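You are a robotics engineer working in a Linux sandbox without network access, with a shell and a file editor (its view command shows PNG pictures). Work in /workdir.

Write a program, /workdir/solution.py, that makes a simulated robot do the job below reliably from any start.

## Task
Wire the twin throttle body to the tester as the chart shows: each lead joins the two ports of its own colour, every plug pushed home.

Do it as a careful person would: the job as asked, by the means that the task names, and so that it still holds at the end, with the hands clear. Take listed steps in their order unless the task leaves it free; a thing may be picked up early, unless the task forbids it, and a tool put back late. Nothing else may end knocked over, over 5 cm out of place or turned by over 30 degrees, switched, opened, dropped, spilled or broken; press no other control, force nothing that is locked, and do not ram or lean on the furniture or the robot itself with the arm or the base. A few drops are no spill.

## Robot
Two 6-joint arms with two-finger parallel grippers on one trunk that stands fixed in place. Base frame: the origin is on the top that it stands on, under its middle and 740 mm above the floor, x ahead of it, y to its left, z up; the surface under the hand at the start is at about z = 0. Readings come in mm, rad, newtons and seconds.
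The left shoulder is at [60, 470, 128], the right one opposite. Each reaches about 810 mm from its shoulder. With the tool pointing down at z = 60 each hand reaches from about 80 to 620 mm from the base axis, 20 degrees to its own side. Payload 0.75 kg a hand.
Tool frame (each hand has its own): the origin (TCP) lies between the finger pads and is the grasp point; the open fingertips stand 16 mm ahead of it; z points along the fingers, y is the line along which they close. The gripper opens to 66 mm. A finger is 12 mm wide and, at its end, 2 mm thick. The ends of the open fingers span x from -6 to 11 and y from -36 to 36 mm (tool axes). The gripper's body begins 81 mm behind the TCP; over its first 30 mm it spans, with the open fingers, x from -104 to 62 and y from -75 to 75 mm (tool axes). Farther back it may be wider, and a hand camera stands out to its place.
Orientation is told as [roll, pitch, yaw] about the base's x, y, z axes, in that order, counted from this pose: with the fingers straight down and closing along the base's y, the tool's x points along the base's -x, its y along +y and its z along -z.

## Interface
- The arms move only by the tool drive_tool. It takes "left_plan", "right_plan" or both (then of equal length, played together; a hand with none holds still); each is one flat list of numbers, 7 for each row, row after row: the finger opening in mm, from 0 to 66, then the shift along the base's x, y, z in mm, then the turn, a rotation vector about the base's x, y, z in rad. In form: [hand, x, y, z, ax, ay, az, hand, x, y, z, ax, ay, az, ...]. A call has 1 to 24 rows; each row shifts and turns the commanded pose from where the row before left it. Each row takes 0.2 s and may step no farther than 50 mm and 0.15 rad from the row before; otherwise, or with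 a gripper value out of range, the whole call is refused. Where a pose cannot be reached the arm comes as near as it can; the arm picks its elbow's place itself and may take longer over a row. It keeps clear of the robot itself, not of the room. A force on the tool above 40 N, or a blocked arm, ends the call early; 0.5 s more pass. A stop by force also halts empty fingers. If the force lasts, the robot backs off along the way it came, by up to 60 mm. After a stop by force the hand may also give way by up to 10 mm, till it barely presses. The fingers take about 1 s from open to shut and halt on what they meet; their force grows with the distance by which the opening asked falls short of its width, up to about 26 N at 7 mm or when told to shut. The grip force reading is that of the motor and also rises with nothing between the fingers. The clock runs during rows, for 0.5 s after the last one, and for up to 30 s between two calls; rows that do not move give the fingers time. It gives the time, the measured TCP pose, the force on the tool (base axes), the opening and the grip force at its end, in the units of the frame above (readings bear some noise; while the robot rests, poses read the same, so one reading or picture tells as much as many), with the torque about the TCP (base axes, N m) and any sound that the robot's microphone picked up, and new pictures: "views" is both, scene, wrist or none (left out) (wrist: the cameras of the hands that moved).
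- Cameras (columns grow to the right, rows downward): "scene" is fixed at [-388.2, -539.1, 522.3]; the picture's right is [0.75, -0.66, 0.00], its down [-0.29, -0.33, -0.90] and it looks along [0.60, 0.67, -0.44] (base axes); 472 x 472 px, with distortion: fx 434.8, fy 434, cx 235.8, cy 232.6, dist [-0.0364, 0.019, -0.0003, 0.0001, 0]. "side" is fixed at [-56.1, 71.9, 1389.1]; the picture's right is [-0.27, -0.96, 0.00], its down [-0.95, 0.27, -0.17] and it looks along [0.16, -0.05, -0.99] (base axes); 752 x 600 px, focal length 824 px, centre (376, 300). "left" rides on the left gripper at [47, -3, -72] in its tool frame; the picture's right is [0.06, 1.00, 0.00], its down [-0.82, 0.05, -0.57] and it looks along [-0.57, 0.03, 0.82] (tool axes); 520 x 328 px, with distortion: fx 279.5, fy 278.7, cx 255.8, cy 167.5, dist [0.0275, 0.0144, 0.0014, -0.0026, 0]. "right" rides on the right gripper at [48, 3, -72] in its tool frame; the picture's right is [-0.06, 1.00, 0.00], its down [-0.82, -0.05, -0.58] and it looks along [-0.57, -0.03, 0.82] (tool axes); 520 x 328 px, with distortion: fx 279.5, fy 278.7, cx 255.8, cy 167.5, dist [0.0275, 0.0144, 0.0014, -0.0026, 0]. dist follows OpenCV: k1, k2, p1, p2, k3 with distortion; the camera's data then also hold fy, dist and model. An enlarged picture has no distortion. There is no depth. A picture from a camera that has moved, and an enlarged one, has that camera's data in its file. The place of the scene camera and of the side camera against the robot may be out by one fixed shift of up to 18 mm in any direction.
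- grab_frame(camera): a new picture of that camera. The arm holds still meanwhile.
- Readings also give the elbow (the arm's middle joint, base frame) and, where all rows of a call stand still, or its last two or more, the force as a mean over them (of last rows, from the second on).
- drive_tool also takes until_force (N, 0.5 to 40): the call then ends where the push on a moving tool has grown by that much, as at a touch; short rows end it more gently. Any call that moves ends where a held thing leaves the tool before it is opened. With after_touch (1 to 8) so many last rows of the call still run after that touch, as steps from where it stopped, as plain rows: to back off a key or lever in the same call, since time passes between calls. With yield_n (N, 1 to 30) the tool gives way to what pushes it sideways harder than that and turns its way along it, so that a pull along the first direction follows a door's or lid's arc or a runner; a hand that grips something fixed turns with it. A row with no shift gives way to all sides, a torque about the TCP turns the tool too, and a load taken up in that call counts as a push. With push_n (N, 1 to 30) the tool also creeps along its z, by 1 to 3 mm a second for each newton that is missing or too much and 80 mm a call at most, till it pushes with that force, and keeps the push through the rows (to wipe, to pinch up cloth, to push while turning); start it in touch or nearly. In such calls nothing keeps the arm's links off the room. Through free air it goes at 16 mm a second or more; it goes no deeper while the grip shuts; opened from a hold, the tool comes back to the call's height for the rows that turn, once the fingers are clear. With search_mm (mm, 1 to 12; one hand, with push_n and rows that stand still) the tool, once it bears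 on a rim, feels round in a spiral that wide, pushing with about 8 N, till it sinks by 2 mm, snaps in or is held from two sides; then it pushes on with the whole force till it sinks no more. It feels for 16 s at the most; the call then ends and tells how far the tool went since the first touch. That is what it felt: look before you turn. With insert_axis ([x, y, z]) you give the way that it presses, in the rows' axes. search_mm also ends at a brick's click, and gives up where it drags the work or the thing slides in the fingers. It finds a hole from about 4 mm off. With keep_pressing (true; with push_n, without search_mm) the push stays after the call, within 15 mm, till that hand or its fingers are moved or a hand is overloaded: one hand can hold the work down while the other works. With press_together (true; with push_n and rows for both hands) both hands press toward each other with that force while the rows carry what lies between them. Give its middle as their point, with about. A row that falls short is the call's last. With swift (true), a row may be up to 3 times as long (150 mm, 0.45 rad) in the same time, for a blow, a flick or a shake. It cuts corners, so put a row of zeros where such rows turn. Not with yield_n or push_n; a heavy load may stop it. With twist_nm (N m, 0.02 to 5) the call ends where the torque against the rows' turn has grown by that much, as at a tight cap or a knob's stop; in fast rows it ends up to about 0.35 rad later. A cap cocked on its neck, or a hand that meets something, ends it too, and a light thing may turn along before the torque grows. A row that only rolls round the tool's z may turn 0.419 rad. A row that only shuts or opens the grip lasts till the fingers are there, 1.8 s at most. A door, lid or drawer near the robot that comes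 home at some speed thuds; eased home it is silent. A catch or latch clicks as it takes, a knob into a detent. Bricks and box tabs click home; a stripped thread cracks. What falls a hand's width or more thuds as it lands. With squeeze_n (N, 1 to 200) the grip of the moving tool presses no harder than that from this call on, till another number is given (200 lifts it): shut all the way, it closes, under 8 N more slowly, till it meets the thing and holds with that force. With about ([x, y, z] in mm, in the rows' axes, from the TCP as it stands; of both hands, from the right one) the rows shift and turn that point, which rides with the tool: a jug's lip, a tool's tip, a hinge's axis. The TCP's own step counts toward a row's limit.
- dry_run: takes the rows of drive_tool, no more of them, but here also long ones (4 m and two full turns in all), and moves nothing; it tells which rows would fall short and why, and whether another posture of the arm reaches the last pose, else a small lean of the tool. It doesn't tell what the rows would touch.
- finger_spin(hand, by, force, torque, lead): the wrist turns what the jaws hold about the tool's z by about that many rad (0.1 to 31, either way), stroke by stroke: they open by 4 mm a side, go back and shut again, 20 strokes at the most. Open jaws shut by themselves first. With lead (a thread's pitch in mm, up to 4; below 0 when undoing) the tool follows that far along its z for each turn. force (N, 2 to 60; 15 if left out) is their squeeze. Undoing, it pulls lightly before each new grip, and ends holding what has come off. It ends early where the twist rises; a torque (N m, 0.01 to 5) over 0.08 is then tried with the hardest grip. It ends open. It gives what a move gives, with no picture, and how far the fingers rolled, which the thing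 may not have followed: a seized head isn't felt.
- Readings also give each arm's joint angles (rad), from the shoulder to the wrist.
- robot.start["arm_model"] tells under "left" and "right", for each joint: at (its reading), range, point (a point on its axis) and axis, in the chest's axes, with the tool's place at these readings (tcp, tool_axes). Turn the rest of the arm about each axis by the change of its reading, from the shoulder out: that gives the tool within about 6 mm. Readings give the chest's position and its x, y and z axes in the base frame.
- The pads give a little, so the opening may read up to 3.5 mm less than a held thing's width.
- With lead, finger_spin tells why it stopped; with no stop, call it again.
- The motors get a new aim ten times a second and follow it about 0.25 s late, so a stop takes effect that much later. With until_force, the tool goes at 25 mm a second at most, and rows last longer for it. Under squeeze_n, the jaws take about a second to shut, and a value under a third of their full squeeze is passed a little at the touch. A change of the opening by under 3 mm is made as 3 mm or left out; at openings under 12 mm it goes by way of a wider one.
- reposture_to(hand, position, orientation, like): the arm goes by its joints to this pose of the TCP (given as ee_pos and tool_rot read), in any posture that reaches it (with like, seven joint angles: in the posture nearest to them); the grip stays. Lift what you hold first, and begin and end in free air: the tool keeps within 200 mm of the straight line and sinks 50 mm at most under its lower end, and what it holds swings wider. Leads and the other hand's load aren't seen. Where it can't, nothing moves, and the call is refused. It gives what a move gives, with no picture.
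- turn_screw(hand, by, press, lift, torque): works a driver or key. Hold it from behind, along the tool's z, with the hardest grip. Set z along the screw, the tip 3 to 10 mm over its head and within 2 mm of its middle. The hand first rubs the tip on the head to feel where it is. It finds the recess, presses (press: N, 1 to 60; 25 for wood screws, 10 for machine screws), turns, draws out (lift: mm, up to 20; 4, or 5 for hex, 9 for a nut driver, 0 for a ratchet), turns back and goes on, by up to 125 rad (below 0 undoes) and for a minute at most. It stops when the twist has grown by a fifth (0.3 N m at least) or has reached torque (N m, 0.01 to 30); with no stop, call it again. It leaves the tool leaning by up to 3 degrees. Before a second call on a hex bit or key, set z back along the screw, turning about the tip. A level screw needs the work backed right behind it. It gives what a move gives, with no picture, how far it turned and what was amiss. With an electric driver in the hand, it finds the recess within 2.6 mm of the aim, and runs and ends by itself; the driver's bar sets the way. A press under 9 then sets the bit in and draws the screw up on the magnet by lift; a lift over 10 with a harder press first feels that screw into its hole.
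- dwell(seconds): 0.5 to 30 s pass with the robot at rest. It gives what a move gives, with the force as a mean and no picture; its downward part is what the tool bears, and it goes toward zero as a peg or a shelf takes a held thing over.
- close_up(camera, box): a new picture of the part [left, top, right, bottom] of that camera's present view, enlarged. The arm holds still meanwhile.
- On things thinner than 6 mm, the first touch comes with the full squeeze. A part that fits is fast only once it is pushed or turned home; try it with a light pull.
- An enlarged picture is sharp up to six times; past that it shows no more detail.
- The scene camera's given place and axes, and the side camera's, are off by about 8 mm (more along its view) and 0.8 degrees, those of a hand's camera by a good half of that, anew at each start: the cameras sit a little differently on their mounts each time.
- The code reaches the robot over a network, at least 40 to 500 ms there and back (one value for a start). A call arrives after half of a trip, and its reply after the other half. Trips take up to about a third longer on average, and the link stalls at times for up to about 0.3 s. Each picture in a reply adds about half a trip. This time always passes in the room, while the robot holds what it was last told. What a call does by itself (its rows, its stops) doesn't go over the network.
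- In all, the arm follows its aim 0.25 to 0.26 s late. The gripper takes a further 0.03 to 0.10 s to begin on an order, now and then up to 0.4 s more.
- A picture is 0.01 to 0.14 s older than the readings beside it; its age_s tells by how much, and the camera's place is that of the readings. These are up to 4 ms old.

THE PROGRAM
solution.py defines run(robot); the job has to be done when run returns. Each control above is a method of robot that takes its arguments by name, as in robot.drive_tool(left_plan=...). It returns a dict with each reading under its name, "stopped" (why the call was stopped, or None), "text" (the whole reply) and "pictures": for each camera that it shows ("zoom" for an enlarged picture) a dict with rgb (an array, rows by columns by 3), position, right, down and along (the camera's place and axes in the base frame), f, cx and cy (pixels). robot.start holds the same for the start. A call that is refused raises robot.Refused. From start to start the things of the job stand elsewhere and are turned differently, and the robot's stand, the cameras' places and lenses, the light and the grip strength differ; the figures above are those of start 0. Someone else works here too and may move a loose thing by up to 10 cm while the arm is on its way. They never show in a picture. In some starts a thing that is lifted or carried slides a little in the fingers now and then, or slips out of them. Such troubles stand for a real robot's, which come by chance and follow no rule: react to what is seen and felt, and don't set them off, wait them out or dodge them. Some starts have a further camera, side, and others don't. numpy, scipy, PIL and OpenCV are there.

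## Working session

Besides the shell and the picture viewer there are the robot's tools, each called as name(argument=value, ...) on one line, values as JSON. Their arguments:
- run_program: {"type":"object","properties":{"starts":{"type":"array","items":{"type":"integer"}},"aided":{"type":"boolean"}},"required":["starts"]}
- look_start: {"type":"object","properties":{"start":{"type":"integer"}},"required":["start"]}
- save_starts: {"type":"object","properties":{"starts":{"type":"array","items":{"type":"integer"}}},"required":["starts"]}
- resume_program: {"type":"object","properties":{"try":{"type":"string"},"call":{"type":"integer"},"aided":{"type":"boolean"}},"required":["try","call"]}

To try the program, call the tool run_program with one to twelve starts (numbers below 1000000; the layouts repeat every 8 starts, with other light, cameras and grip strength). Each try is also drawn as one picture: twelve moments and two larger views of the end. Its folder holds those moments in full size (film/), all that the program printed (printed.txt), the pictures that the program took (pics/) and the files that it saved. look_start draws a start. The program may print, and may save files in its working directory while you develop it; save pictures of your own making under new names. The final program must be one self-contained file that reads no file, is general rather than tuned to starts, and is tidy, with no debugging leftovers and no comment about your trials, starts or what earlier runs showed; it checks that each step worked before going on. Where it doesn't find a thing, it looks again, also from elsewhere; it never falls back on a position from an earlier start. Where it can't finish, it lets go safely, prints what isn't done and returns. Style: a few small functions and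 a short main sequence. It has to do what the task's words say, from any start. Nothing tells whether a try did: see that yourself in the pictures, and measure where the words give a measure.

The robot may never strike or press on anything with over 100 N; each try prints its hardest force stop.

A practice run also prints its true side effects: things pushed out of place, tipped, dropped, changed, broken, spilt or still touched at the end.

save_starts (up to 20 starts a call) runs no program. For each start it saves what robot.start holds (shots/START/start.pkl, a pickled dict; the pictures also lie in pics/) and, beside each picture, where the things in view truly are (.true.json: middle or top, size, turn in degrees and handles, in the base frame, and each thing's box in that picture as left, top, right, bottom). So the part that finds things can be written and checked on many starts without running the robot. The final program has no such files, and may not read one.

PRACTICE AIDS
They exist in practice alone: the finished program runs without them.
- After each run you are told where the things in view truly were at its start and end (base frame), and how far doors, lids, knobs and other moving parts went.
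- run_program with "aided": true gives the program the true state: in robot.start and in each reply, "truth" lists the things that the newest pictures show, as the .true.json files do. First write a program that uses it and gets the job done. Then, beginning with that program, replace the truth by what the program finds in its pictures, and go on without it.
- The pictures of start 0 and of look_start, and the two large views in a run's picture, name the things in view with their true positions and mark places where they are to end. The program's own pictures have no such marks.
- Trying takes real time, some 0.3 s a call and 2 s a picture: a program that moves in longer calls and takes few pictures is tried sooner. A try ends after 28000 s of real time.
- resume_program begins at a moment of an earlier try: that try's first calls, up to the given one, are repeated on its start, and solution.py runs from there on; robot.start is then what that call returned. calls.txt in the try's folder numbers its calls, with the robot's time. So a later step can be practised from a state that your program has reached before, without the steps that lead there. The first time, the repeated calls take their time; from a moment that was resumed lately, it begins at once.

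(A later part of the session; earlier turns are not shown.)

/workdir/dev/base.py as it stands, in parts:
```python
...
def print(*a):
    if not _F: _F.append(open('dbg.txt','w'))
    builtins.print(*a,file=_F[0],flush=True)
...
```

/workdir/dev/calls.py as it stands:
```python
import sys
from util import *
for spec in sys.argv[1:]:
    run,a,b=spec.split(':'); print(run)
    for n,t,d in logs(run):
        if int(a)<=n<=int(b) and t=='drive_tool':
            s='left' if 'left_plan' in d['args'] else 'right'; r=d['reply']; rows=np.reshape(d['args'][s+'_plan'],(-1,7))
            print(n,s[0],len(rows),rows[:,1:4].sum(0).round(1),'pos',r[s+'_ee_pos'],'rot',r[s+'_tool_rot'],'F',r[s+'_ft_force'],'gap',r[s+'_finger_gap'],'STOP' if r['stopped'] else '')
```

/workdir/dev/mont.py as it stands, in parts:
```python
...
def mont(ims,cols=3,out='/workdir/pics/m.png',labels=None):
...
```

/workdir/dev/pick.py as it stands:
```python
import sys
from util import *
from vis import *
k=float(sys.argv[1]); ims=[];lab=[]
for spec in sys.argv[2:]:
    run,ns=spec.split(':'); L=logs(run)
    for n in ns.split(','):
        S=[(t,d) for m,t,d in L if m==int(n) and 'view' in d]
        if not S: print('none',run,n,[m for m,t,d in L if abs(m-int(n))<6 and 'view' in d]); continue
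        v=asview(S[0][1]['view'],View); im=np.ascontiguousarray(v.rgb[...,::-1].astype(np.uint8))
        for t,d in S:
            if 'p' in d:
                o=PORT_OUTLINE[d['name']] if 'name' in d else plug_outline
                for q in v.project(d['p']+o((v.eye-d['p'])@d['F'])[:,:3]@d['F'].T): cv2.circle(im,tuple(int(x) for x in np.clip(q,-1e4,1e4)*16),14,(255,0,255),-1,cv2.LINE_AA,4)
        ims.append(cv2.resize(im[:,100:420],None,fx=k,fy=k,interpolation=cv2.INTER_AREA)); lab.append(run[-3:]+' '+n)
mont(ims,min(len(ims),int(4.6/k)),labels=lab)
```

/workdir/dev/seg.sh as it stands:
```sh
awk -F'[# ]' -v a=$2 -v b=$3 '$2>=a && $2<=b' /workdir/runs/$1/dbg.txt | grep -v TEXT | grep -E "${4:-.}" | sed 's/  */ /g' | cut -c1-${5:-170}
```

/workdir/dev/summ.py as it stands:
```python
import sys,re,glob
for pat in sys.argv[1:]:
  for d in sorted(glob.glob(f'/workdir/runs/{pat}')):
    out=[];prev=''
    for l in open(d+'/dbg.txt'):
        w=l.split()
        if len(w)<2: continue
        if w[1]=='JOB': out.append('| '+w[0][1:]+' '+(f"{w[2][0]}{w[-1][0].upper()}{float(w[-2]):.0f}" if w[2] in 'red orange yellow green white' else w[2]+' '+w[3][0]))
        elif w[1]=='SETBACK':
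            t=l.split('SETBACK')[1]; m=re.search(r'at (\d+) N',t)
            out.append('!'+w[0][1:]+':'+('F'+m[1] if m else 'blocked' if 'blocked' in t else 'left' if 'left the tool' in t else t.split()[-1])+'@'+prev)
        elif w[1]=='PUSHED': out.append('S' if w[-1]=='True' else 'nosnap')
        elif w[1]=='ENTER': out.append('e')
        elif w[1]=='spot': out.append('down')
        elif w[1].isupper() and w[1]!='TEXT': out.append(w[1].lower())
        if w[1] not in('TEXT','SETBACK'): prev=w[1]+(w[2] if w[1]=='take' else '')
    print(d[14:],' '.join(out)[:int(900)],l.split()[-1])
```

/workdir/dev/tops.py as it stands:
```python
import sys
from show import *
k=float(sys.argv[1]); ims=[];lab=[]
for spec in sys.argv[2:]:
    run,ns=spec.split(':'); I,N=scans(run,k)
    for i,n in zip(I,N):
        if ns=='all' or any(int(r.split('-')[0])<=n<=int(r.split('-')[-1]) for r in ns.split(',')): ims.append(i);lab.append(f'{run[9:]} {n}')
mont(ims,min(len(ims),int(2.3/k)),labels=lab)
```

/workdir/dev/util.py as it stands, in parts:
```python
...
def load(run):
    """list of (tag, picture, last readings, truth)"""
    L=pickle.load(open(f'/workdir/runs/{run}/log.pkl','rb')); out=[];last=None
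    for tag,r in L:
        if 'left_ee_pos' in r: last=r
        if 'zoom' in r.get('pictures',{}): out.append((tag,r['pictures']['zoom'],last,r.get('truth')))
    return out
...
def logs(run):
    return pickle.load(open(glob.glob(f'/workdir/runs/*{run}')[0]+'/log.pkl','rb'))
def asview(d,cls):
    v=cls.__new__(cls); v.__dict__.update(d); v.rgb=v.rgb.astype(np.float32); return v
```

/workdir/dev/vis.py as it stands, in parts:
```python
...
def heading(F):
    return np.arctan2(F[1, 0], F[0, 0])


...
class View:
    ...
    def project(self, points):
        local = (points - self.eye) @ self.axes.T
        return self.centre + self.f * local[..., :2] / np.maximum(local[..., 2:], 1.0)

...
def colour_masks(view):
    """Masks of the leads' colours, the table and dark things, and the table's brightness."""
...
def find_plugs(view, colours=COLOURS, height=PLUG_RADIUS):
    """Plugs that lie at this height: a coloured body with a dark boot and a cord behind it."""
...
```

run_program(starts=[8,9,10,11,12,13,14,15])

```text
start 8: the program ran to its end; ended at 2476 s after 1356 calls; force stops 1, the hardest at 40 N; side effects: none; picture: runs/022_start8/film.png
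truly, at the start (base frame, mm): test lead middle [181.0, 232.0, 4.0]; test plug middle [290.0, 306.0, 8.0], turned -55.0 degrees; test plug middle [315.0, 270.0, 8.0], turned -56.0 degrees; test lead middle [128.0, -215.0, 3.0]; test plug middle [224.0, -117.0, 8.0], turned -54.0 degrees; test plug middle [250.0, -152.0, 8.0], turned -54.0 degrees; test lead middle [50.0, 184.0, 4.0]; test plug middle [181.0, 224.0, 8.0], turned -83.0 degrees; test plug middle [187.0, 181.0, 8.0], turned -84.0 degrees; test lead middle [-27.0, -149.0, 2.0]; test plug middle [109.0, -129.0, 8.0], turned -91.0 degrees; test plug middle [108.0, -173.0, 8.0], turned -91.0 degrees; test lead middle [117.0, 148.0, 3.0]; test plug middle [254.0, 119.0, 8.0], turned -112.0 degrees; test plug middle [232.0, 80.0, 8.0], turned -105.0 degrees; wiring chart middle [612.0, 103.0, 133.0], turned -93.0 degrees
truly, at the end (base frame, mm): test lead middle [132.0, 246.0, 3.0]; test plug middle [242.0, 296.0, 8.0], turned -58.0 degrees; test plug middle [274.0, 274.0, 8.0], turned -66.0 degrees; test lead middle [164.0, -130.0, 13.0]; test plug middle [253.0, -48.0, 8.0], turned -62.0 degrees; test plug middle [269.0, -85.0, 54.0], turned -90.0 degrees; test lead middle [164.0, -37.0, 21.0]; test plug middle [218.0, 142.0, 8.0], turned -70.0 degrees; test plug middle [269.0, -175.0, 55.0], turned -91.0 degrees; test lead middle [181.0, -86.0, 27.0]; test plug middle [269.0, 80.0, 54.0], turned -89.0 degrees; test plug middle [269.0, -264.0, 55.0], turned -92.0 degrees; test lead middle [141.0, -122.0, 14.0]; test plug middle [243.0, 24.0, 10.0], turned -57.0 degrees; test plug middle [269.0, -220.0, 55.0], turned -90.0 degrees
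Setback: the fingers missed the orange plug
Setback: stopped in row 8 (left hand): the held thing left the tool; the commanded pose is now the measured one
Setback: the fingers missed the orange plug
Setback: the left hand has met something
Setback: the fingers missed the orange plug
Setback: the fingers missed the yellow plug
Setback: the fingers missed the yellow plug
Setback: the fingers missed the yellow plug
Setback: stopped in row 2 (left hand): the force on the tool changed by as much as was asked; the commanded pose now lies on the row's line, as far along as the tool got
Setback: the fingers missed the yellow plug
Setback: the fingers missed the yellow plug
Setback: the right hand has met something
Setback: the right hand has met something
Setback: stopped in row 1 (left hand): the held thing left the tool; the commanded pose is now the measured one
Setback: stopped in row 1 (left hand): the held thing left the tool; the commanded pose is now the measured one
Setback: the fingers missed the green plug
Setback: the fingers missed the green plug
Setback: the fingers missed the red plug
Setback: the fingers missed the red plug
Setback: the fingers missed the red plug
Setback: the fingers missed the red plug
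Setback: the fingers missed the red plug
Setback: the fingers missed the orange plug
Setback: the fingers missed the green plug
Setback: stopped in row 3 (left hand): the held thing left the tool; the commanded pose is now the measured one
Setback: the fingers missed the green plug
Setback: the left hand has met something
Not done: red at the throttle body, yellow at the throttle body, green at the throttle body, orange at the throttle body, red at the tester

start 9: the program ran to its end; ended at 1090 s after 649 calls; force stops 0; side effects: none; picture: runs/022_start9/film.png
truly, at the start (base frame, mm): test lead middle [123.0, 184.0, 3.0]; test plug middle [258.0, 161.0, 8.0], turned -109.0 degrees; test plug middle [244.0, 120.0, 8.0], turned -109.0 degrees; test lead middle [23.0, -236.0, 4.0]; test plug middle [161.0, -203.0, 8.0], turned -82.0 degrees; test plug middle [153.0, -232.0, 8.0], turned -84.0 degrees; test lead middle [89.0, -108.0, 4.0]; test plug middle [193.0, -18.0, 8.0], turned -59.0 degrees; test plug middle [217.0, -58.0, 8.0], turned -55.0 degrees; test lead middle [133.0, -240.0, 11.0]; test plug middle [258.0, -266.0, 8.0], turned 83.0 degrees; test plug middle [256.0, -306.0, 8.0], turned 61.0 degrees; test lead middle [55.0, -144.0, 3.0]; test plug middle [192.0, -113.0, 8.0], turned -85.0 degrees; test plug middle [189.0, -167.0, 8.0], turned -93.0 degrees; wiring chart middle [556.0, -96.0, 133.0], turned -85.0 degrees
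truly, at the end (base frame, mm): test lead middle [176.0, -59.0, 35.0]; test plug middle [269.0, 115.0, 56.0], turned -88.0 degrees; test plug middle [269.0, -230.0, 55.0], turned -91.0 degrees; test lead middle [185.0, -79.0, 24.0]; test plug middle [269.0, 71.0, 55.0], turned -92.0 degrees; test plug middle [269.0, -185.0, 55.0], turned -89.0 degrees; test lead middle [183.0, -121.0, 32.0]; test plug middle [269.0, 25.0, 55.0], turned -89.0 degrees; test plug middle [269.0, -275.0, 54.0], turned -90.0 degrees; test lead middle [183.0, -190.0, 33.0]; test plug middle [269.0, -20.0, 55.0], turned -90.0 degrees; test plug middle [269.0, -364.0, 55.0], turned -92.0 degrees; test lead middle [183.0, -179.0, 31.0]; test plug middle [269.0, -65.0, 55.0], turned 91.0 degrees; test plug middle [269.0, -319.0, 55.0], turned -92.0 degrees
All plugs are home.

start 10: the program ran to its end; ended at 1847 s after 970 calls; force stops 0; side effects: none; picture: runs/022_start10/film.png
truly, at the start (base frame, mm): test lead middle [119.0, 260.0, 3.0]; test plug middle [252.0, 295.0, 8.0], turned -84.0 degrees; test plug middle [256.0, 252.0, 8.0], turned -84.0 degrees; test lead middle [119.0, -101.0, 3.0]; test plug middle [215.0, -4.0, 8.0], turned -54.0 degrees; test plug middle [241.0, -40.0, 8.0], turned -54.0 degrees; test lead middle [73.0, 146.0, 4.0]; test plug middle [203.0, 193.0, 8.0], turned -79.0 degrees; test plug middle [209.0, 154.0, 8.0], turned -80.0 degrees; test lead middle [37.0, -177.0, 4.0]; test plug middle [165.0, -128.0, 8.0], turned -77.0 degrees; test plug middle [175.0, -171.0, 8.0], turned -79.0 degrees; test lead middle [57.0, 92.0, 4.0]; test plug middle [190.0, 93.0, 8.0], turned -101.0 degrees; test plug middle [189.0, 48.0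, 8.0], turned -101.0 degrees; wiring chart middle [577.0, 221.0, 133.0], turned -93.0 degrees
truly, at the end (base frame, mm): test lead middle [186.0, 135.0, 26.0]; test plug middle [269.0, 314.0, 55.0], turned -88.0 degrees; test plug middle [269.0, -30.0, 54.0], turned -91.0 degrees; test lead middle [156.0, 143.0, 24.0]; test plug middle [269.0, 270.0, 55.0], turned -89.0 degrees; test plug middle [269.0, 15.0, 55.0], turned -90.0 degrees; test lead middle [189.0, 83.0, 18.0]; test plug middle [255.0, 278.0, 8.0], turned -24.0 degrees; test plug middle [269.0, -75.0, 55.0], turned -91.0 degrees; test lead middle [176.0, 10.0, 28.0]; test plug middle [269.0, 179.0, 55.0], turned -88.0 degrees; test plug middle [269.0, -165.0, 54.0], turned -89.0 degrees; test lead middle [157.0, 0.0, 24.0]; test plug middle [269.0, 135.0, 54.0], turned -90.0 degrees; test plug middle [269.0, -120.0, 55.0], turned -91.0 degrees
Setback: the fingers missed the yellow plug
Setback: the green plug isn't where it was seen
Setback: the green plug isn't where it was seen
Setback: the green plug isn't where it was seen
Setback: the green plug isn't where it was seen
Setback: the green plug isn't where it was seen
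Setback: the green plug isn't where it was seen
Setback: the green plug isn't where it was seen
Setback: the green plug isn't where it was seen
Setback: the green plug isn't where it was seen
Setback: the green plug isn't where it was seen
Setback: the green plug isn't where it was seen
Setback: the green plug isn't where it was seen
Setback: the green plug isn't where it was seen
Setback: the green plug isn't where it was seen
Setback: the green plug isn't where it was seen
Setback: the green plug isn't where it was seen
Setback: the green plug isn't where it was seen
Setback: the green plug isn't where it was seen
Setback: the green plug isn't where it was seen
Setback: the green plug isn't where it was seen
Setback: the green plug isn't where it was seen
Setback: the green plug isn't where it was seen
Setback: the green plug isn't where it was seen
Setback: the green plug isn't where it was seen
Setback: the green plug isn't where it was seen
Setback: the green plug isn't where it was seen
Setback: the green plug isn't where it was seen
Setback: the green plug isn't where it was seen
Setback: the green plug isn't where it was seen
Not done: green at the throttle body

start 11: the program ran to its end; ended at 1147 s after 661 calls; force stops 0; side effects: none; picture: runs/022_start11/film.png
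truly, at the start (base frame, mm): test lead middle [90.0, 288.0, 3.0]; test plug middle [219.0, 240.0, 8.0], turned -120.0 degrees; test plug middle [197.0, 202.0, 8.0], turned -120.0 degrees; test lead middle [19.0, -118.0, 3.0]; test plug middle [153.0, -90.0, 8.0], turned -88.0 degrees; test plug middle [155.0, -134.0, 8.0], turned -88.0 degrees; test lead middle [98.0, 124.0, 3.0]; test plug middle [235.0, 129.0, 8.0], turned -97.0 degrees; test plug middle [229.0, 85.0, 8.0], turned -97.0 degrees; test lead middle [-16.0, -229.0, 2.0]; test plug middle [110.0, -175.0, 8.0], turned -77.0 degrees; test plug middle [120.0, -218.0, 8.0], turned -77.0 degrees; test lead middle [121.0, -100.0, 4.0]; test plug middle [257.0, -78.0, 8.0], turned -90.0 degrees; test plug middle [257.0, -122.0, 8.0], turned -90.0 degrees; wiring chart middle [579.0, 26.0, 133.0], turned -104.0 degrees
truly, at the end (base frame, mm): test lead middle [175.0, 43.0, 34.0]; test plug middle [269.0, 215.0, 56.0], turned -90.0 degrees; test plug middle [269.0, -129.0, 55.0], turned -91.0 degrees; test lead middle [157.0, 28.0, 25.0]; test plug middle [269.0, 170.0, 55.0], turned -89.0 degrees; test plug middle [269.0, -85.0, 55.0], turned -90.0 degrees; test lead middle [166.0, -18.0, 29.0]; test plug middle [269.0, 125.0, 55.0], turned -90.0 degrees; test plug middle [269.0, -174.0, 55.0], turned -92.0 degrees; test lead middle [174.0, -92.0, 36.0]; test plug middle [269.0, 79.0, 55.0], turned -88.0 degrees; test plug middle [269.0, -265.0, 56.0], turned -91.0 degrees; test lead middle [154.0, -88.0, 24.0]; test plug middle [268.0, 35.0, 54.0], turned -89.0 degrees; test plug middle [269.0, -220.0, 55.0], turned -91.0 degrees
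Setback: the green plug isn't where it was seen
All plugs are home.

start 12: the program ran to its end; ended at 1220 s after 642 calls; force stops 0; side effects: none; picture: runs/022_start12/film.png
truly, at the start (base frame, mm): test lead middle [75.0, 213.0, 5.0]; test plug middle [195.0, 292.0, 8.0], turned -64.0 degrees; test plug middle [200.0, 248.0, 8.0], turned -65.0 degrees; test lead middle [-3.0, 111.0, 3.0]; test plug middle [139.0, 105.0, 8.0], turned -98.0 degrees; test plug middle [119.0, 75.0, 8.0], turned -91.0 degrees; test lead middle [119.0, 162.0, 7.0]; test plug middle [253.0, 201.0, 8.0], turned -82.0 degrees; test plug middle [253.0, 160.0, 8.0], turned -86.0 degrees; test lead middle [81.0, -156.0, 3.0]; test plug middle [218.0, -151.0, 8.0], turned -97.0 degrees; test plug middle [213.0, -195.0, 8.0], turned -97.0 degrees; test lead middle [112.0, 123.0, 4.0]; test plug middle [241.0, 71.0, 8.0], turned -121.0 degrees; test plug middle [215.0, 36.0, 8.0], turned -120.0 degrees; wiring chart middle [538.0, 141.0, 133.0], turned -78.0 degrees
truly, at the end (base frame, mm): test lead middle [177.0, 133.0, 28.0]; test plug middle [269.0, 314.0, 55.0], turned -89.0 degrees; test plug middle [269.0, -30.0, 55.0], turned -90.0 degrees; test lead middle [164.0, 119.0, 28.0]; test plug middle [269.0, 270.0, 55.0], turned -89.0 degrees; test plug middle [269.0, 15.0, 54.0], turned -89.0 degrees; test lead middle [170.0, 80.0, 28.0]; test plug middle [269.0, 224.0, 55.0], turned -89.0 degrees; test plug middle [269.0, -75.0, 55.0], turned -91.0 degrees; test lead middle [175.0, 8.0, 32.0]; test plug middle [269.0, 180.0, 55.0], turned -89.0 degrees; test plug middle [269.0, -165.0, 55.0], turned -91.0 degrees; test lead middle [176.0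, 48.0, 29.0]; test plug middle [269.0, 135.0, 55.0], turned -89.0 degrees; test plug middle [268.0, -119.0, 55.0], turned -92.0 degrees
All plugs are home.

start 13: the program ran to its end; ended at 1290 s after 705 calls; force stops 0; side effects: none; picture: runs/022_start13/film.png
truly, at the start (base frame, mm): test lead middle [210.0, 268.0, 3.0]; test plug middle [339.0, 314.0, 8.0], turned -80.0 degrees; test plug middle [347.0, 271.0, 8.0], turned -80.0 degrees; test lead middle [42.0, -171.0, 3.0]; test plug middle [146.0, -83.0, 8.0], turned -59.0 degrees; test plug middle [169.0, -121.0, 8.0], turned -59.0 degrees; test lead middle [122.0, 84.0, 4.0]; test plug middle [258.0, 101.0, 8.0], turned -91.0 degrees; test plug middle [257.0, 62.0, 8.0], turned -95.0 degrees; test lead middle [31.0, -270.0, 3.0]; test plug middle [138.0, -184.0, 8.0], turned -60.0 degrees; test plug middle [160.0, -222.0, 8.0], turned -60.0 degrees; test lead middle [121.0, 64.0, 6.0]; test plug middle [249.0, 3.0, 8.0], turned -117.0 degrees; test plug middle [213.0, -31.0, 8.0], turned -124.0 degrees; wiring chart middle [529.0, 31.0, 133.0], turned -97.0 degrees
truly, at the end (base frame, mm): test lead middle [176.0, 43.0, 34.0]; test plug middle [269.0, 215.0, 56.0], turned -89.0 degrees; test plug middle [269.0, -130.0, 55.0], turned -90.0 degrees; test lead middle [160.0, 37.0, 20.0]; test plug middle [269.0, 170.0, 55.0], turned -89.0 degrees; test plug middle [268.0, -85.0, 55.0], turned -90.0 degrees; test lead middle [173.0, -43.0, 24.0]; test plug middle [268.0, 124.0, 55.0], turned -88.0 degrees; test plug middle [269.0, -175.0, 55.0], turned -90.0 degrees; test lead middle [176.0, -92.0, 29.0]; test plug middle [269.0, 80.0, 55.0], turned -88.0 degrees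; test plug middle [269.0, -264.0, 55.0], turned -91.0 degrees; test lead middle [184.0, -74.0, 33.0]; test plug middle [269.0, 34.0, 55.0], turned 93.0 degrees; test plug middle [269.0, -219.0, 55.0], turned 88.0 degrees
All plugs are home.

start 14: the program ran to its end; ended at 1335 s after 747 calls; force stops 2, the hardest at 48 N; side effects: none; picture: runs/022_start14/film.png
truly, at the start (base frame, mm): test lead middle [113.0, 131.0, 3.0]; test plug middle [248.0, 108.0, 8.0], turned -109.0 degrees; test plug middle [234.0, 67.0, 8.0], turned -109.0 degrees; test lead middle [42.0, -242.0, 3.0]; test plug middle [164.0, -210.0, 8.0], turned -66.0 degrees; test plug middle [182.0, -251.0, 8.0], turned -66.0 degrees; test lead middle [91.0, -103.0, 4.0]; test plug middle [196.0, -19.0, 8.0], turned -61.0 degrees; test plug middle [219.0, -49.0, 8.0], turned -65.0 degrees; test lead middle [-33.0, -284.0, 1.0]; test plug middle [103.0, -276.0, 8.0], turned -96.0 degrees; test plug middle [99.0, -320.0, 8.0], turned -96.0 degrees; test lead middle [119.0, -152.0, 3.0]; test plug middle [253.0, -139.0, 8.0], turned -93.0 degrees; test plug middle [255.0, -183.0, 8.0], turned -95.0 degrees
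truly, at the end (base frame, mm): test lead middle [175.0, -58.0, 28.0]; test plug middle [269.0, 114.0, 55.0], turned -89.0 degrees; test plug middle [268.0, -230.0, 55.0], turned -91.0 degrees; test lead middle [154.0, -59.0, 24.0]; test plug middle [268.0, 69.0, 55.0], turned -88.0 degrees; test plug middle [268.0, -185.0, 55.0], turned -90.0 degrees; test lead middle [174.0, -115.0, 30.0]; test plug middle [269.0, 25.0, 55.0], turned -89.0 degrees; test plug middle [269.0, -274.0, 55.0], turned -92.0 degrees; test lead middle [176.0, -188.0, 36.0]; test plug middle [269.0, -20.0, 55.0], turned -89.0 degrees; test plug middle [269.0, -365.0, 56.0], turned -87.0 degrees; test lead middle [161.0, -197.0, 20.0]; test plug middle [269.0, -65.0, 55.0], turned -90.0 degrees; test plug middle [269.0, -320.0, 55.0], turned -90.0 degrees
Setback: stopped in row 1 (right hand): the force on the tool passed its limit at 48 N (the readings are from after the stop); the commanded pose is now the measured one
Setback: the white plug has slipped
All plugs are home.

start 15: the program ran to its end; ended at 1566 s after 864 calls; force stops 0; side effects: none; picture: runs/022_start15/film.png
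truly, at the start (base frame, mm): test lead middle [114.0, 162.0, 3.0]; test plug middle [250.0, 148.0, 8.0], turned -105.0 degrees; test plug middle [239.0, 106.0, 8.0], turned -105.0 degrees; test lead middle [5.0, -176.0, 4.0]; test plug middle [137.0, -130.0, 8.0], turned -80.0 degrees; test plug middle [140.0, -185.0, 9.0], turned -85.0 degrees; test lead middle [56.0, -74.0, 3.0]; test plug middle [169.0, 4.0, 8.0], turned -64.0 degrees; test plug middle [188.0, -36.0, 8.0], turned -64.0 degrees; test lead middle [89.0, -251.0, 4.0]; test plug middle [220.0, -304.0, 8.0], turned -115.0 degrees; test plug middle [191.0, -334.0, 8.0], turned -115.0 degrees; test lead middle [110.0, -189.0, 3.0]; test plug middle [236.0, -138.0, 8.0], turned -75.0 degrees; test plug middle [247.0, -181.0, 8.0], turned -77.0 degrees; wiring chart middle [515.0, -132.0, 133.0], turned -82.0 degrees
truly, at the end (base frame, mm): test lead middle [180.0, -58.0, 30.0]; test plug middle [269.0, 115.0, 55.0], turned -90.0 degrees; test plug middle [269.0, -229.0, 55.0], turned -91.0 degrees; test lead middle [189.0, -98.0, 32.0]; test plug middle [269.0, 70.0, 55.0], turned -90.0 degrees; test plug middle [269.0, -185.0, 56.0], turned -90.0 degrees; test lead middle [173.0, -124.0, 18.0]; test plug middle [269.0, 25.0, 54.0], turned -91.0 degrees; test plug middle [269.0, -275.0, 55.0], turned -90.0 degrees; test lead middle [201.0, -199.0, 35.0]; test plug middle [269.0, -20.0, 54.0], turned -88.0 degrees; test plug middle [269.0, -365.0, 55.0], turned -90.0 degrees; test lead middle [176.0, -181.0, 22.0]; test plug middle [269.0, -65.0, 55.0], turned -90.0 degrees; test plug middle [269.0, -319.0, 55.0], turned -92.0 degrees; wiring chart middle [515.0, -132.0, 133.0], turned -82.0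 degrees
Setback: the right hand has met something
Setback: the right hand has met something
Setback: the orange plug has tipped in the fingers
Setback: the orange plug has slipped
All plugs are home.
```

```bash
cd /workdir/dev && python3 summ.py '022*' | cut -c1-700; sh seg.sh 022_start8 100 290 'JOB|grasp|take|gap|cord off|SETB' 130 | head -60
```

```text
022_start10 | 36 oR-122 e | 84 again o S | 108 oL130 e S | 163 rL-32 e S | 215 rL310 e S | 263 yL265 !287:plug@gap | 291 yL265 e S | 350 yL13 e S | 411 gR-77 e S | 461 gR220 cord !470:seen@take[ | 474 gR220 cord !483:seen@take[ | 487 gR220 cord !496:seen@take[ | 500 gR220 cord !509:seen@take[ | 513 gL220 cord !525:seen@take[213. | 529 gL220 !540:seen@take[205.13 | 544 wL175 e S | 605 wR-167 e S | 662 gR220 cord !671:seen@take[ | 675 gR220 cord !684:seen@take[ | 688 gR220 cord !697:seen@take[ | 701 gR220 cord !710:seen@take[ | 714 gR220 cord !723:seen@take[ | 727 gR220 cord !736:seen@take[ | 740 gR220 cord !749:seen@take[ | 753 gR220 cord !762:seen@take[ | 766 gR220 cord !775:seen@take[ | 779
022_start11 | 36 oL32 e | 88 again o S | 117 oR-220 e S | 164 yL167 e S | 218 yR-85 e S | 270 gR-175 e S | 323 gL122 cord !333:seen@take[ | 337 gL122 e S | 387 rL-130 down | 420 rR-130 e S | 473 rL212 e e e S | 546 wR77 e S | 594 wR-265 e S 1702.19
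022_start12 | 36 rL-29 e | 85 again r S | 112 rL313 e S | 162 yL268 e S | 218 yL16 e S | 271 gR-74 e S | 321 gL223 e S | 375 wL178 e e S | 436 wR-164 e S | 489 oR-119 e e e S | 565 oL133 e S 2167.45
022_start13 | 36 yL171 e | 88 again y S | 112 yR-81 e S | 169 gR-171 e S | 220 gL126 e S | 268 wR81 e e e e S | 354 wR-260 e S | 401 oR-216 e S | 453 oL36 cord down | 489 oL36 e S | 541 rL-126 down | 570 rR-126 e S | 631 rL216 e S 2070.25
022_start14 | 36 oR-319 e | 93 oR-65 e S | 145 oR-321 !162:F48@take[ | 166 oR-321 e S | 218 rR-229 e S | 282 rL115 e S | 336 yR70 e S | 393 yR-184 e S | 446 gR-274 e S | 502 gL25 e S | 557 wR-20 e S | 610 wR-364 e nosnap !660:slipped@PUSHED down | 672 wR-367 e S 2189.99
022_start15 | 36 yL71 e | 85 again y S | 113 yR-182 e S | 158 gR-272 e S | 210 gL26 e S | 266 wR-19 e S | 317 wR-362 e S | 366 oR-317 !379:something@take[ | 383 oR-317 !402:something@take[ | 406 oR-317 cord down | 439 oR-64 e S | 490 oR-317 !512:fingers@room down | 526 oR-317 e nosnap !570:slipped@PUSHED | 575 oR-318 e S | 625 rR-227 e S | 672 rL116 cord down | 710 rL116 e S | 796 yR-183 e S 2767.61
022_start8 | 36 oR-214 e | 84 again o S | 115 oL31 !137:plug@gap | 141 oL31 e !193:left@port | 198 oL32 !219:plug@gap | 223 oL32 !240:something@take[254.1 | 244 oL32 cord down | 279 oL32 !300:plug@gap | 304 yL166 !327:plug@gap | 331 yL166 cord !355:plug@gap | 359 yL166 cord !377:plug@gap | 381 yR-79 e S | 440 yL166 cord !468:got@gap down | 476 yL166 !499:plug@gap | 503 yL166 cord !526:plug@gap | 530 wL76 e e e e e e S | 655 wR-259 !672:something@take[ | 676 wR-259 !691:something@take[ | 695 wR-259 cord down | 728 wR-259 e S | 783 gR-169 e S | 838 gL121 !859:left@gap | 864 gL121 !884:left@gap | 889 gL121 cord down | 922 gL121 !940:plug@gap | 944 gL121 !965:plug@gap | 969 gL121 cord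 down | 999
022_start9 | 36 yR66 e | 84 again y S | 107 yR-188 e S | 152 gR-278 e S | 198 gL21 e S | 247 wR-24 e S | 293 wR-368 e S | 343 oR-323 e S | 392 oR-69 cord down | 428 oR-69 e S | 480 rR-233 e S | 537 rL111 cord down | 573 rL111 e S 2201.43
#100 gap 6.6
#115 JOB orange [252. 112. 8.] throttle body 31.29 left
#117 grasp [20. 0.45 0. 0. ] 2.14 [249.27 107.81 12.94] [52.76 1.83] 0.8
#122 take [248.9 105.86 11.97] [52.68 2.07] 0.96 at [ 2.27 -2.34 73.27] [-0.3 2. -0.8]
#127 take [247.43 106.01 11.45] [52.43 1.92] 0.94 at [ 1.85 0.93 24.8 ] [-0.5 1.8 1.5]
#135 take [245.97 106.79 10.87] [52.52 1.82] 0.93 at [ 0.38 2.7 11.44] [ 0.7 0.4 -1.4]
#136 gap 0.0
#137 SETBACK the fingers missed the orange plug
#141 JOB orange [264. 108. 8.] throttle body 31.29 left
#143 grasp [20. 0.45 -0.28 0. ] 6.7 [261.27 108.18 13.52] [54.72 1.69] 0.83
#148 take [257.6 107.72 11.17] [54.19 1.9 ] 0.98 at [ 3.75 0.29 70.94] [-0.4 0. -1.4]
#153 take [256.5 108.41 10.58] [54.2 2.09] 0.92 at [ 2.08 0.19 25.48] [-0.9 1. 1.7]
#159 take [254.42 108.97 10.27] [54. 1.78] 0.91 at [0.66 1.42 9.36] [-0.7 0.4 0. ]
#160 gap 13.9
#193 SETBACK stopped in row 8 (left hand): the held thing left the tool; the commanded pose is now the measured one
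#198 JOB orange [258. 30. 8.] throttle body 31.72 left
#200 grasp [20. 0.45 0. 0. ] 0.97 [255.82 30.2 12.82] [42.16 2.12] 0.85
#204 take [254.01 30.22 11.64] [41.89 2.26] 0.97 at [ 2.2 0.67 72.81] [ 0.7 -0.9 -2.8]
#212 take [252.85 30.84 10.79] [41.67 2.32] 0.94 at [ 0.21 0.28 23.92] [ 0.8 -3.4 -2.2]
#217 take [251.36 32.02 10.43] [40.99 1.95] 0.94 at [ 1.65 2.41 11.53] [ 0.2 -6.9 0.3]
#218 gap 0.0
#219 SETBACK the fingers missed the orange plug
#223 JOB orange [258. 30. 8.] throttle body 31.72 left
#225 grasp [20. 0.45 0. 0. ] 1.08 [257.47 31.08 12.72] [41.4 2.59] 0.94
#229 take [255.36 30.4 11.57] [41.38 2.4 ] 0.97 at [ 3.18 0.73 73.35] [ 0.1 -5.8 -0.1]
#237 take [254.1 30.94 10.89] [41.13 2.24] 0.94 at [ 1.76 0.54 27.67] [-1.4 8.3 -0.5]
#240 SETBACK the left hand has met something
#244 JOB orange [258. 30. 8.] throttle body 31.72 left
#246 grasp [54. 0.35 0. 0. ] -26.13 [257.38 30.99 12.81] [41.57 2.42] 0.95
#250 take [255.9 30.26 13.43] [41.38 2.25] 0.92 at [ 1.43 0.43 72.54] [ 0.6 -1.4 -2.2]
#250 cord off 0.0 9
#258 take [254.6 30.62 12.42] [41.33 2.15] 0.92 at [ 0.24 2.56 29.31] [ 1.8 -7.7 0.8]
#258 cord off 0.0 9
#263 take [254.07 30.38 12.29] [41.26 2.01] 0.88 at [ 0.72 -0.36 11.35] [ 0.4 -3.9 0.8]
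#263 cord off 0.0 9
#264 gap 2.8
#279 JOB orange [186. 66. 8.] throttle body 31.72 left
#281 grasp [20. 0.34 0. 0. ] 0.37 [186.94 62.68 12.15] [49.79 2.1 ] 0.81
#287 take [185.7 62.54 11.81] [49.79 1.97] 0.96 at [ 0.76 0.41 73.08] [-0.4 0.5 -2.2]
```

```bash
cd /workdir/dev && for d in ../runs/021* ../runs/022*; do echo ${d:8} $(grep -hE " camera " $d/dbg.txt | cut -d' ' -f3-) $(grep -h " adjust " $d/dbg.txt | cut -d' ' -f3- | cut -d']' -f1-2); done | cut -c1-200; python3 pick.py 0.9 022_start8:135,159,217 022_start11:52,53,54,55 022_start10:463,469,524 | grep -v none; ls ../runs/022_start8/pics | head -8
```

```text
021_start0 [-2.38 -2.95 -1.1 ] [-10.29 -5.14 6.48] 62 [0.61 1.43 2.29] [-0.35 -0.01 0.05 2.57 -1.48 -0.91 -0.56 0.78 -0.45 0.18 -0.43 -4.52
021_start1 [-1.96 -3.03 -2.34] [-5.09 3.04 -2.68] 57 [0.67 2.09 4.87] [-2.45 -0.64 0.61 6.95 -1.75 0.32 0.89 0.3 0.08 -4.12 -2.61 1.08
021_start2 [2.22 0.6 1.07] [ 2.35 -4.6 -4.5 ] 64 [0.39 0.73 1.2 ] [-0.6 -0.06 -0.02 3.97 0.1 0.17 -1.38 -0.06 0.26 1.57 3.3 -1.53
021_start3 [-6.94 -1.37 7.08] [-2.23 -4.27 0.19] 59 [0.76 1.7 1.98] [ 0.47 -0. 0.65 -0.5 -1.92 -1.1 -0.52 0.63 -0. 1.15 0.25 0.77
021_start4 [1.71 1.01 3.81] [ 1.44 1.56 -3.06] 62 [0.62 1.11 3.44] [-0.45 0.07 0.47 1.29 1.8 0.71 -0.81 0.12 -0.61 2.2 3.62 -2.7
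021_start5 [ 2.27 -3.93 -1.98] [-3.93 0.21 5.81] 62 [0.83 1.34 4.31] [-1.3 0.5 -0.01 -0.65 2.33 -1.28 -1.5 -0.12 -0.04 4.75 -0.92 0.06
021_start6 [ 1.49 3.48 -3.21] [-0.17 -0.88 -5.17] 47 [0.93 1.8 2.66] [ 0.18 -0.27 1.07 -0.9 1.04 -3.31 0.02 0.84 -0.23 -2.63 1.35 -3.05
021_start7 [-0.02 11.86 0.55] [-3.95 3.2 -2.92] 58 [0.5 1.36 2.12] [ 0.49 0.49 -0.81 -1.69 1.22 1.6 -0.72 0.06 -0.14 2.93 1.21 4.12
022_start10 [ 1.39 1.06 -6.83] [-3.5 -1.52 -2.89] 67 [0.64 1.43 1.86] [-0.63 0.42 -0.47 3.86 0.27 -0.55 -1.44 0.32 0.06 1.4 3.84 -2.56
022_start11 [-4.43 -0.58 4.11] [-0.29 2.51 -4.89] 57 [0.71 1.34 2.39] [ 0.06 0.99 -0.46 -1.09 -0.8 -0.5 -1.28 0.48 -0.21 1.32 0.42 0.01
022_start12 [ 1.95 1.04 -8.06] [ 2.64 -2.66 3.86] 62 [0.75 1.53 1.86] [-0.66 0.6 0.26 1.05 1.81 0.44 -1.13 -0.27 0.28 2.51 2.26 -1.65
022_start13 [ 2.12 -2.56 3.63] [-9.52 2.15 2.93] 64 [0.78 1.37 2.55] [-0.34 0.75 -0.21 -0.58 2.76 -0.37 -0.68 0.23 -0.17 4.8 -0.23 0.49
022_start14 [-5.02 4.85 1.02] [-2.33 -0.97 5.05] 42 [0.65 1.54 1.68] [-0.01 0.16 0.56 -0.68 1.13 -3.12 0.27 0.51 0.17 -2.74 1.4 -1.86
022_start15 [-3.08 -4.83 -3.78] [-0.73 4.59 2.67] 58 [0.77 1.7 2.67] [ 0.5 -0.07 0.61 -1.61 -0.22 1.58 -0.77 0.29 -0.11 2.82 1.25 4.2
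022_start8 [-11.05 -2.1 9.94] [-1.24 -3.18 0.63] 60 [1. 2.97 9.49] [ 2.13 -0.24 1.09 1.35 -1.89 -1.14 0.72 0.22 0.13 0.15 -1.02 -4.48
022_start9 [-8.12 1.83 1.67] [ 0.29 0.58 -2.41] 56 [0.71 1.15 2.34] [-2.39 -0.57 0.52 6.77 -2.1 -0.21 0.8 0.36 -0.05 -4.26 -1.89 1.17
000_left.json
000_left.png
000_right.json
000_right.png
000_scene.json
000_scene.png
000_side.json
000_side.png
```

View /workdir/pics/m.png

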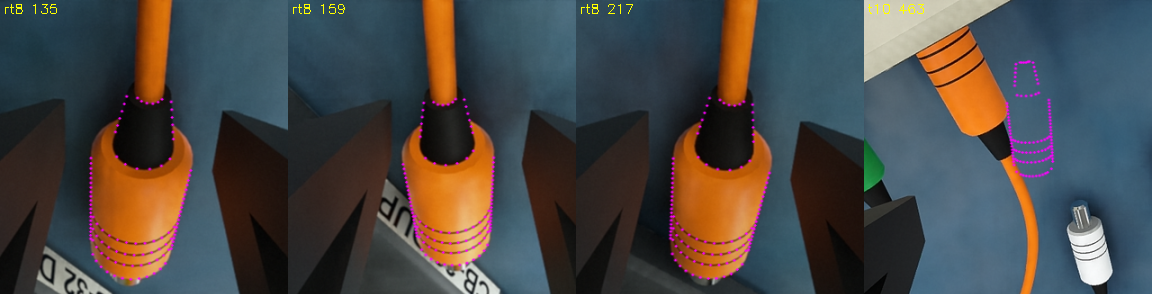

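```bash
cd /workdir/dev && ls ../runs/022_start8/pics | sed -n 9,14p; cat ../runs/022_start8/pics/$(ls ../runs/022_start8/pics | grep json | sed -n 5p); echo; sh seg.sh 022_start10 461 475 'scan|JOB|gaze' 150; cat > lens_test.py <<'E'
import json,sys
from util import *
from vis import *
from PIL import Image
def survey_views(run):
    fs=sorted(f for f in glob.glob(f'/workdir/runs/{run}/pics/*.png') if '/000_' not in f)[:14]; V=[]
    for f in fs:
        v=View.__new__(View); v.rgb=np.array(Image.open(f).convert('RGB')).astype(np.float32); v.size=np.array(v.rgb.shape[1::-1]); v.meta=json.load(open(f[:-3]+'json')); V.append(v)
    return V[:7],V[7:]
if __name__=='__main__':
  ims=[];lab=[]
  for spec in sys.argv[1:]:
    run,k=spec.split(':'); views=survey_views(run)[int(k)]
    light = np.sort([view.rgb.max(2) / 255 / colour_masks(view)[1] for view in views], 0)[-2]
    ims+=[views[0].rgb[...,::-1].astype(np.uint8), np.dstack([np.clip(light*200,0,255)]*2+[(light<0.66)*255]).astype(np.uint8)]; lab+=[spec,'']
  mont([cv2.resize(i,None,fx=.7,fy=.7) for i in ims],4,labels=lab)
E
python3 lens_test.py 022_start8:0 022_start8:1 021_start0:1 021_start7:0
```

```text
005_zoom.json
005_zoom.png
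008_zoom.json
008_zoom.png
010_zoom.json
010_zoom.png
{"position": [143.3, 266.0, 381.6], "right": [-0.05, 0.9982, 0.0352], "down": [0.9351, 0.0344, 0.3527], "along": [0.3508, 0.0506, -0.935], "f": 281.2, "cx": 254.5, "cy": 167.4, "age_s": 0.099}
#461 scan w(166,-176,7)1.00 w(160,-126,-7)0.99 g(232,-130,157)0.80
#461 JOB green [ 232. -130. 8.] throttle body 220.3 right
#463 gaze [ 232. -130. 8.] []
#465 gaze [ 232. -130. 8.] []
#467 gaze [ 232. -130. 8.] []
#474 scan w(166,-176,7)0.99 w(158,-126,-7)0.99 g(232,-130,157)0.80
#474 JOB green [ 232. -130. 8.] throttle body 220.3 right
```

View /workdir/pics/m.png

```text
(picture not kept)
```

```bash
cd /workdir/dev && python3 - <<'E'
from util import *
from vis import *
ims=[];lab=[]
for n,t,d in logs('022_start10'):
    if n in (461,662) and t in('scan','scan2'):
        v=asview(d['view'],View); im=cv2.resize(v.rgb[...,::-1].astype(np.uint8),None,fx=1.4,fy=1.4,interpolation=cv2.INTER_CUBIC)
        for g in find_plugs(v,['green']):
            print(n,v.eye.round(),g.middle,np.degrees(heading(g.F)).round(),g.score.round(2)); cv2.circle(im,tuple(int(x*1.4) for x in v.project(g.middle)),14,(255,0,255),1)
        ims.append(im);lab.append(n)
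mont(ims,2,labels=lab)
E
```

```text
461 [191. 364. 420.] [ 272. -132.    8.] 0.0 0.81
461 [191. 364. 420.] [ 232. -130.    8.] 158.0 0.8
461 [191. 364. 420.] [254. 268.   8.] -128.0 0.75
461 [191. 364. 420.] [ 272. -146.    8.] -23.0 0.74
461 [191. 364. 420.] [302. 202.   8.] 60.0 0.64
461 [191. 364. 420.] [304. 188.   8.] -45.0 0.61
461 [ 192. -357.  407.] [268. -46.   8.] 0.0 0.85
461 [ 192. -357.  407.] [224. -44.   8.] 172.0 0.78
662 [190. 363. 411.] [ 266. -130.    8.] -15.0 0.81
662 [190. 363. 411.] [ 226. -118.    8.] 158.0 0.8
662 [190. 363. 411.] [ 266. -116.    8.] 7.0 0.78
662 [190. 363. 411.] [248. 278.   8.] -98.0 0.73
662 [190. 363. 411.] [296. 200.   8.] 112.0 0.65
662 [ 194. -358.  405.] [268. -44.   8.] 0.0 0.85
662 [ 194. -358.  405.] [282. -48.   8.] -60.0 0.6
```

View /workdir/pics/m.png

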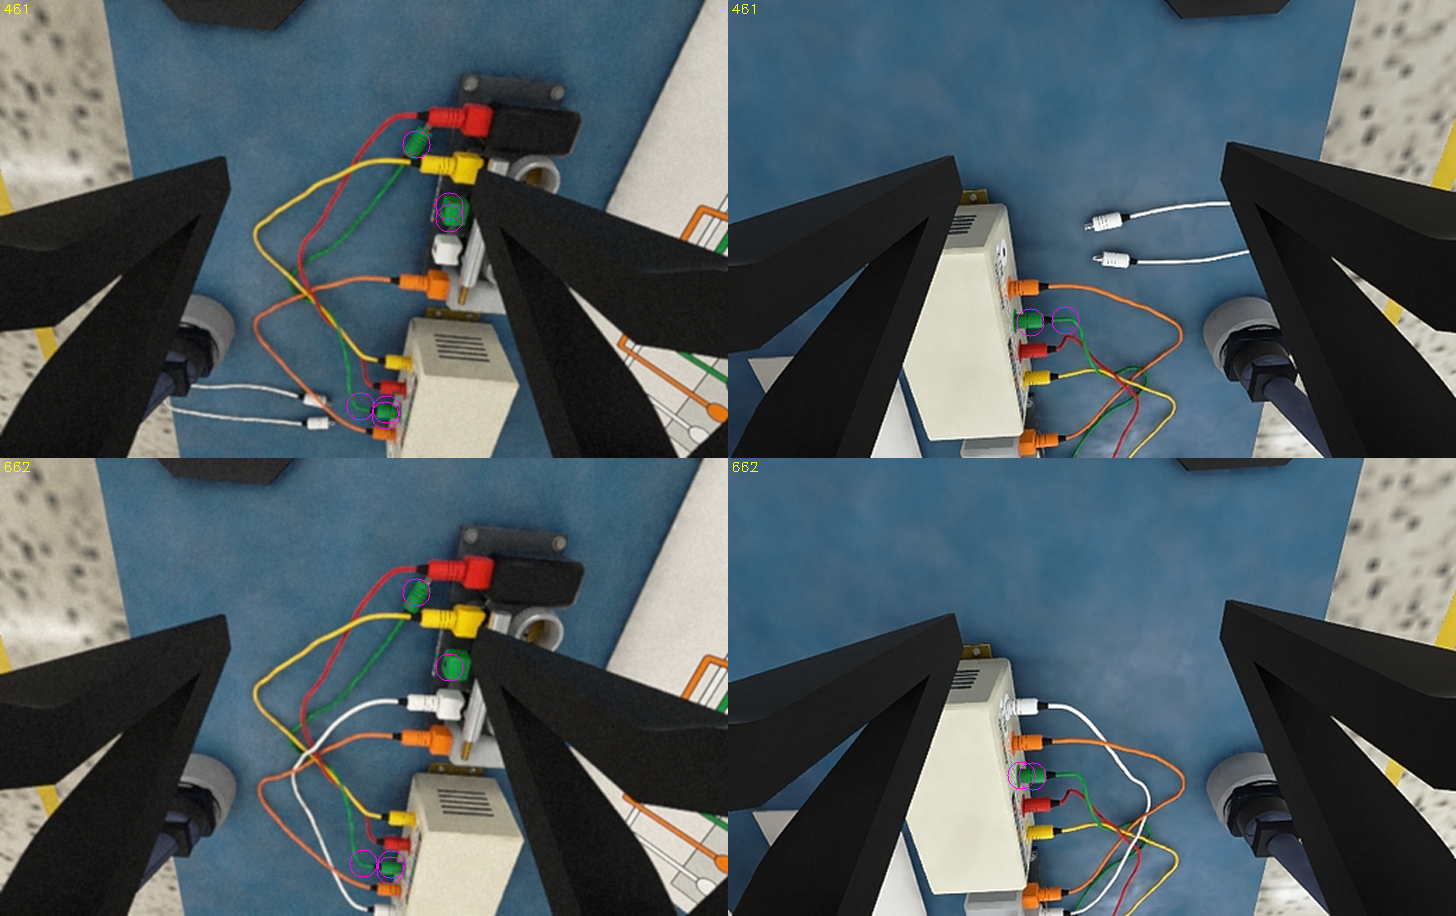

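```bash
cd /workdir/dev && sh seg.sh 022_start14 145 162 'JOB|grasp|take' 130; python3 calls.py 022_start14:159:162 | cut -c1-140; sh seg.sh 022_start14 636 660 'held|ENTER|push' 110 | tail -12; sh seg.sh 022_start15 366 402 'grasp|take' 130; sh seg.sh 022_start15 490 570 'grasp|held|room|ENTER|push' 110; grep -n "heard" ../runs/022_start15/dbg.txt | grep -v snap | cut -c1-120;  python3 tops.py 0.55 022_start15:360-366,439,490,526,625,672,710,796; cp ../pics/m.png ../pics/m2.png; python3 pick.py 0.75 022_start14:147,152,153,154,155,156,157,158,660 022_start15:368,385,512,570 | grep -v none
```

```text
#145 JOB orange [ 246. -316. 8.] tester -321.33 right
#147 grasp [20. 0.34 0. 0. ] 0.28 [ 260.47 -322.31 10.5 ] [-5.31 -1. ] 0.94
#150 take [ 261.84 -323.09 9.36] [-5.5 0.3] 0.96 at [ 0.02 -0.67 77.7 ] [-0.2 0.9 3.5]
#157 take [ 262.94 -320.49 8.08] [-9.14 0.22] 0.88 at [ 2.13 5.22 22.8 ] [-1.5 2.2 3.9]
022_start14
159 r 9 [-1.6  2.8  3.3] pos [231.5, -310.2, 31.1] rot [0.052, -0.307, -0.248] F [0.0, -2.3, -1.0] gap 23.1 
160 r 9 [0.6 0.6 0.6] pos [232.3, -307.1, 32.3] rot [0.063, -0.306, -0.244] F [0.4, 0.8, -1.0] gap 23.1 
161 r 9 [ 0.2 -0.9 -0. ] pos [235.5, -308.8, 32.0] rot [0.056, -0.311, -0.244] F [3.8, 2.8, -1.8] gap 23.1 
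162 r 1 [  2.4  -4.  -14.9] pos [236.8, -307.9, 31.4] rot [0.065, -0.318, -0.236] F [-0.6, -0.6, 3.1] gap 23.3 STOP
#638 held [-17.65 0.08 16.38] [-53.98 0.53 19.22] 0.9 14.3
#640 held [-17.71 0.06 16.41] [-54. 0.53 19.14] 0.87 14.3
#645 held [-17.81 0.09 16.51] [-54.05 0.57 19.02] 0.86 14.3
#649 held [-18.02 -0.04 16.12] [-54.48 0.25 17.75] 0.89 14.3
#649 ENTER 0.3 [-8.91 -1.78 1.57]
#651 push 15 [-8.09 -1.95 -0.81] [-11.2 -3.1 -4.8] False
#653 push 18 [-7.81 -2.36 -1.21] [-14.8 -2.7 -5.9] False
#655 push 21 [-7.2 -2.68 -0.47] [-14.7 -0.6 -2.6] False
#657 push 24 [-6.33 -2.45 -0.78] [-19.2 -4.1 -2.9] False
#658 spush 24 [14.02 -4.07 1.69] [-0.1 1.7 0.4] False
#368 grasp [20. 0.45 0.14 0. ] 10.03 [ 264.92 -180.05 10.43] [-11. -1.42] 0.95
#371 take [ 265.71 -180.84 9.2 ] [-11.3 -0.12] 0.79 at [-0.19 0.25 75.66] [0.5 0.7 2.9]
#377 take [ 267.22 -179.81 8.19] [-8.61 0.16] 0.95 at [-5.42 -5.96 31.93] [0.2 5.8 4.2]
#385 grasp [20. 0.56 0.14 0. ] 9.26 [ 266.81 -179.12 9.84] [-8.39 -0.37] 0.79
#388 take [ 266.85 -179.97 9.29] [-8.7 -0.2] 0.8 at [-0.07 -1.31 76.03] [0.2 1. 3. ]
#396 take [ 269.58 -179.16 8.4 ] [-4.79 0.15] 0.92 at [-2.29 -1.31 28.1 ] [-1.8 3.9 1.3]
#492 grasp [20. 0.11 0. 0. ] 0.12 [ 200.83 -292.78 8.58] [-21.21 -13.04] 0.75
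#508 held [-22.01 -0.11 14.66] [-57.29 0.19 1.29] 0.83 14.4
#512 held [-21.31 -0.08 14.11] [-57.26 0.18 2.2 ] 0.81 14.4
#512 room -0.11
#528 grasp [20. 0. 0. 0.] 0.1 [ 223.44 -320.11 7.46] [ 3.73 -19.4 ] 0.78
#546 held [-24.95 -0.2 17.2 ] [-57.3 -0.22 0.36] 0.71 13.5
#550 held [-24.92 -0.19 17.23] [-57.3 -0.18 0.35] 0.75 13.5
#550 room 2.86
#553 held [-24.95 -0.19 17.35] [-57.3 -0.12 0.33] 0.73 13.5
#557 held [-24.95 -0.17 17.39] [-57.3 -0.13 0.44] 0.73 13.5
#561 held [-25. -0.17 17.45] [-57.3 -0.08 0.42] 0.72 13.5
#565 held [-24.77 0.09 19.1 ] [-57.24 0.43 2.54] 0.7 12.9
#565 ENTER 0.3 [-6.77 -0.31 -0.56]
#566 push 15 [ 6.87 -1.69 5.44] [-0.5 -0.1 -0.9] False
#568 push 18 [ 8.36 -2.63 5.42] [-30.5 -11.2 14.8] False
202:#425 TEXT ['heard: pop']
```

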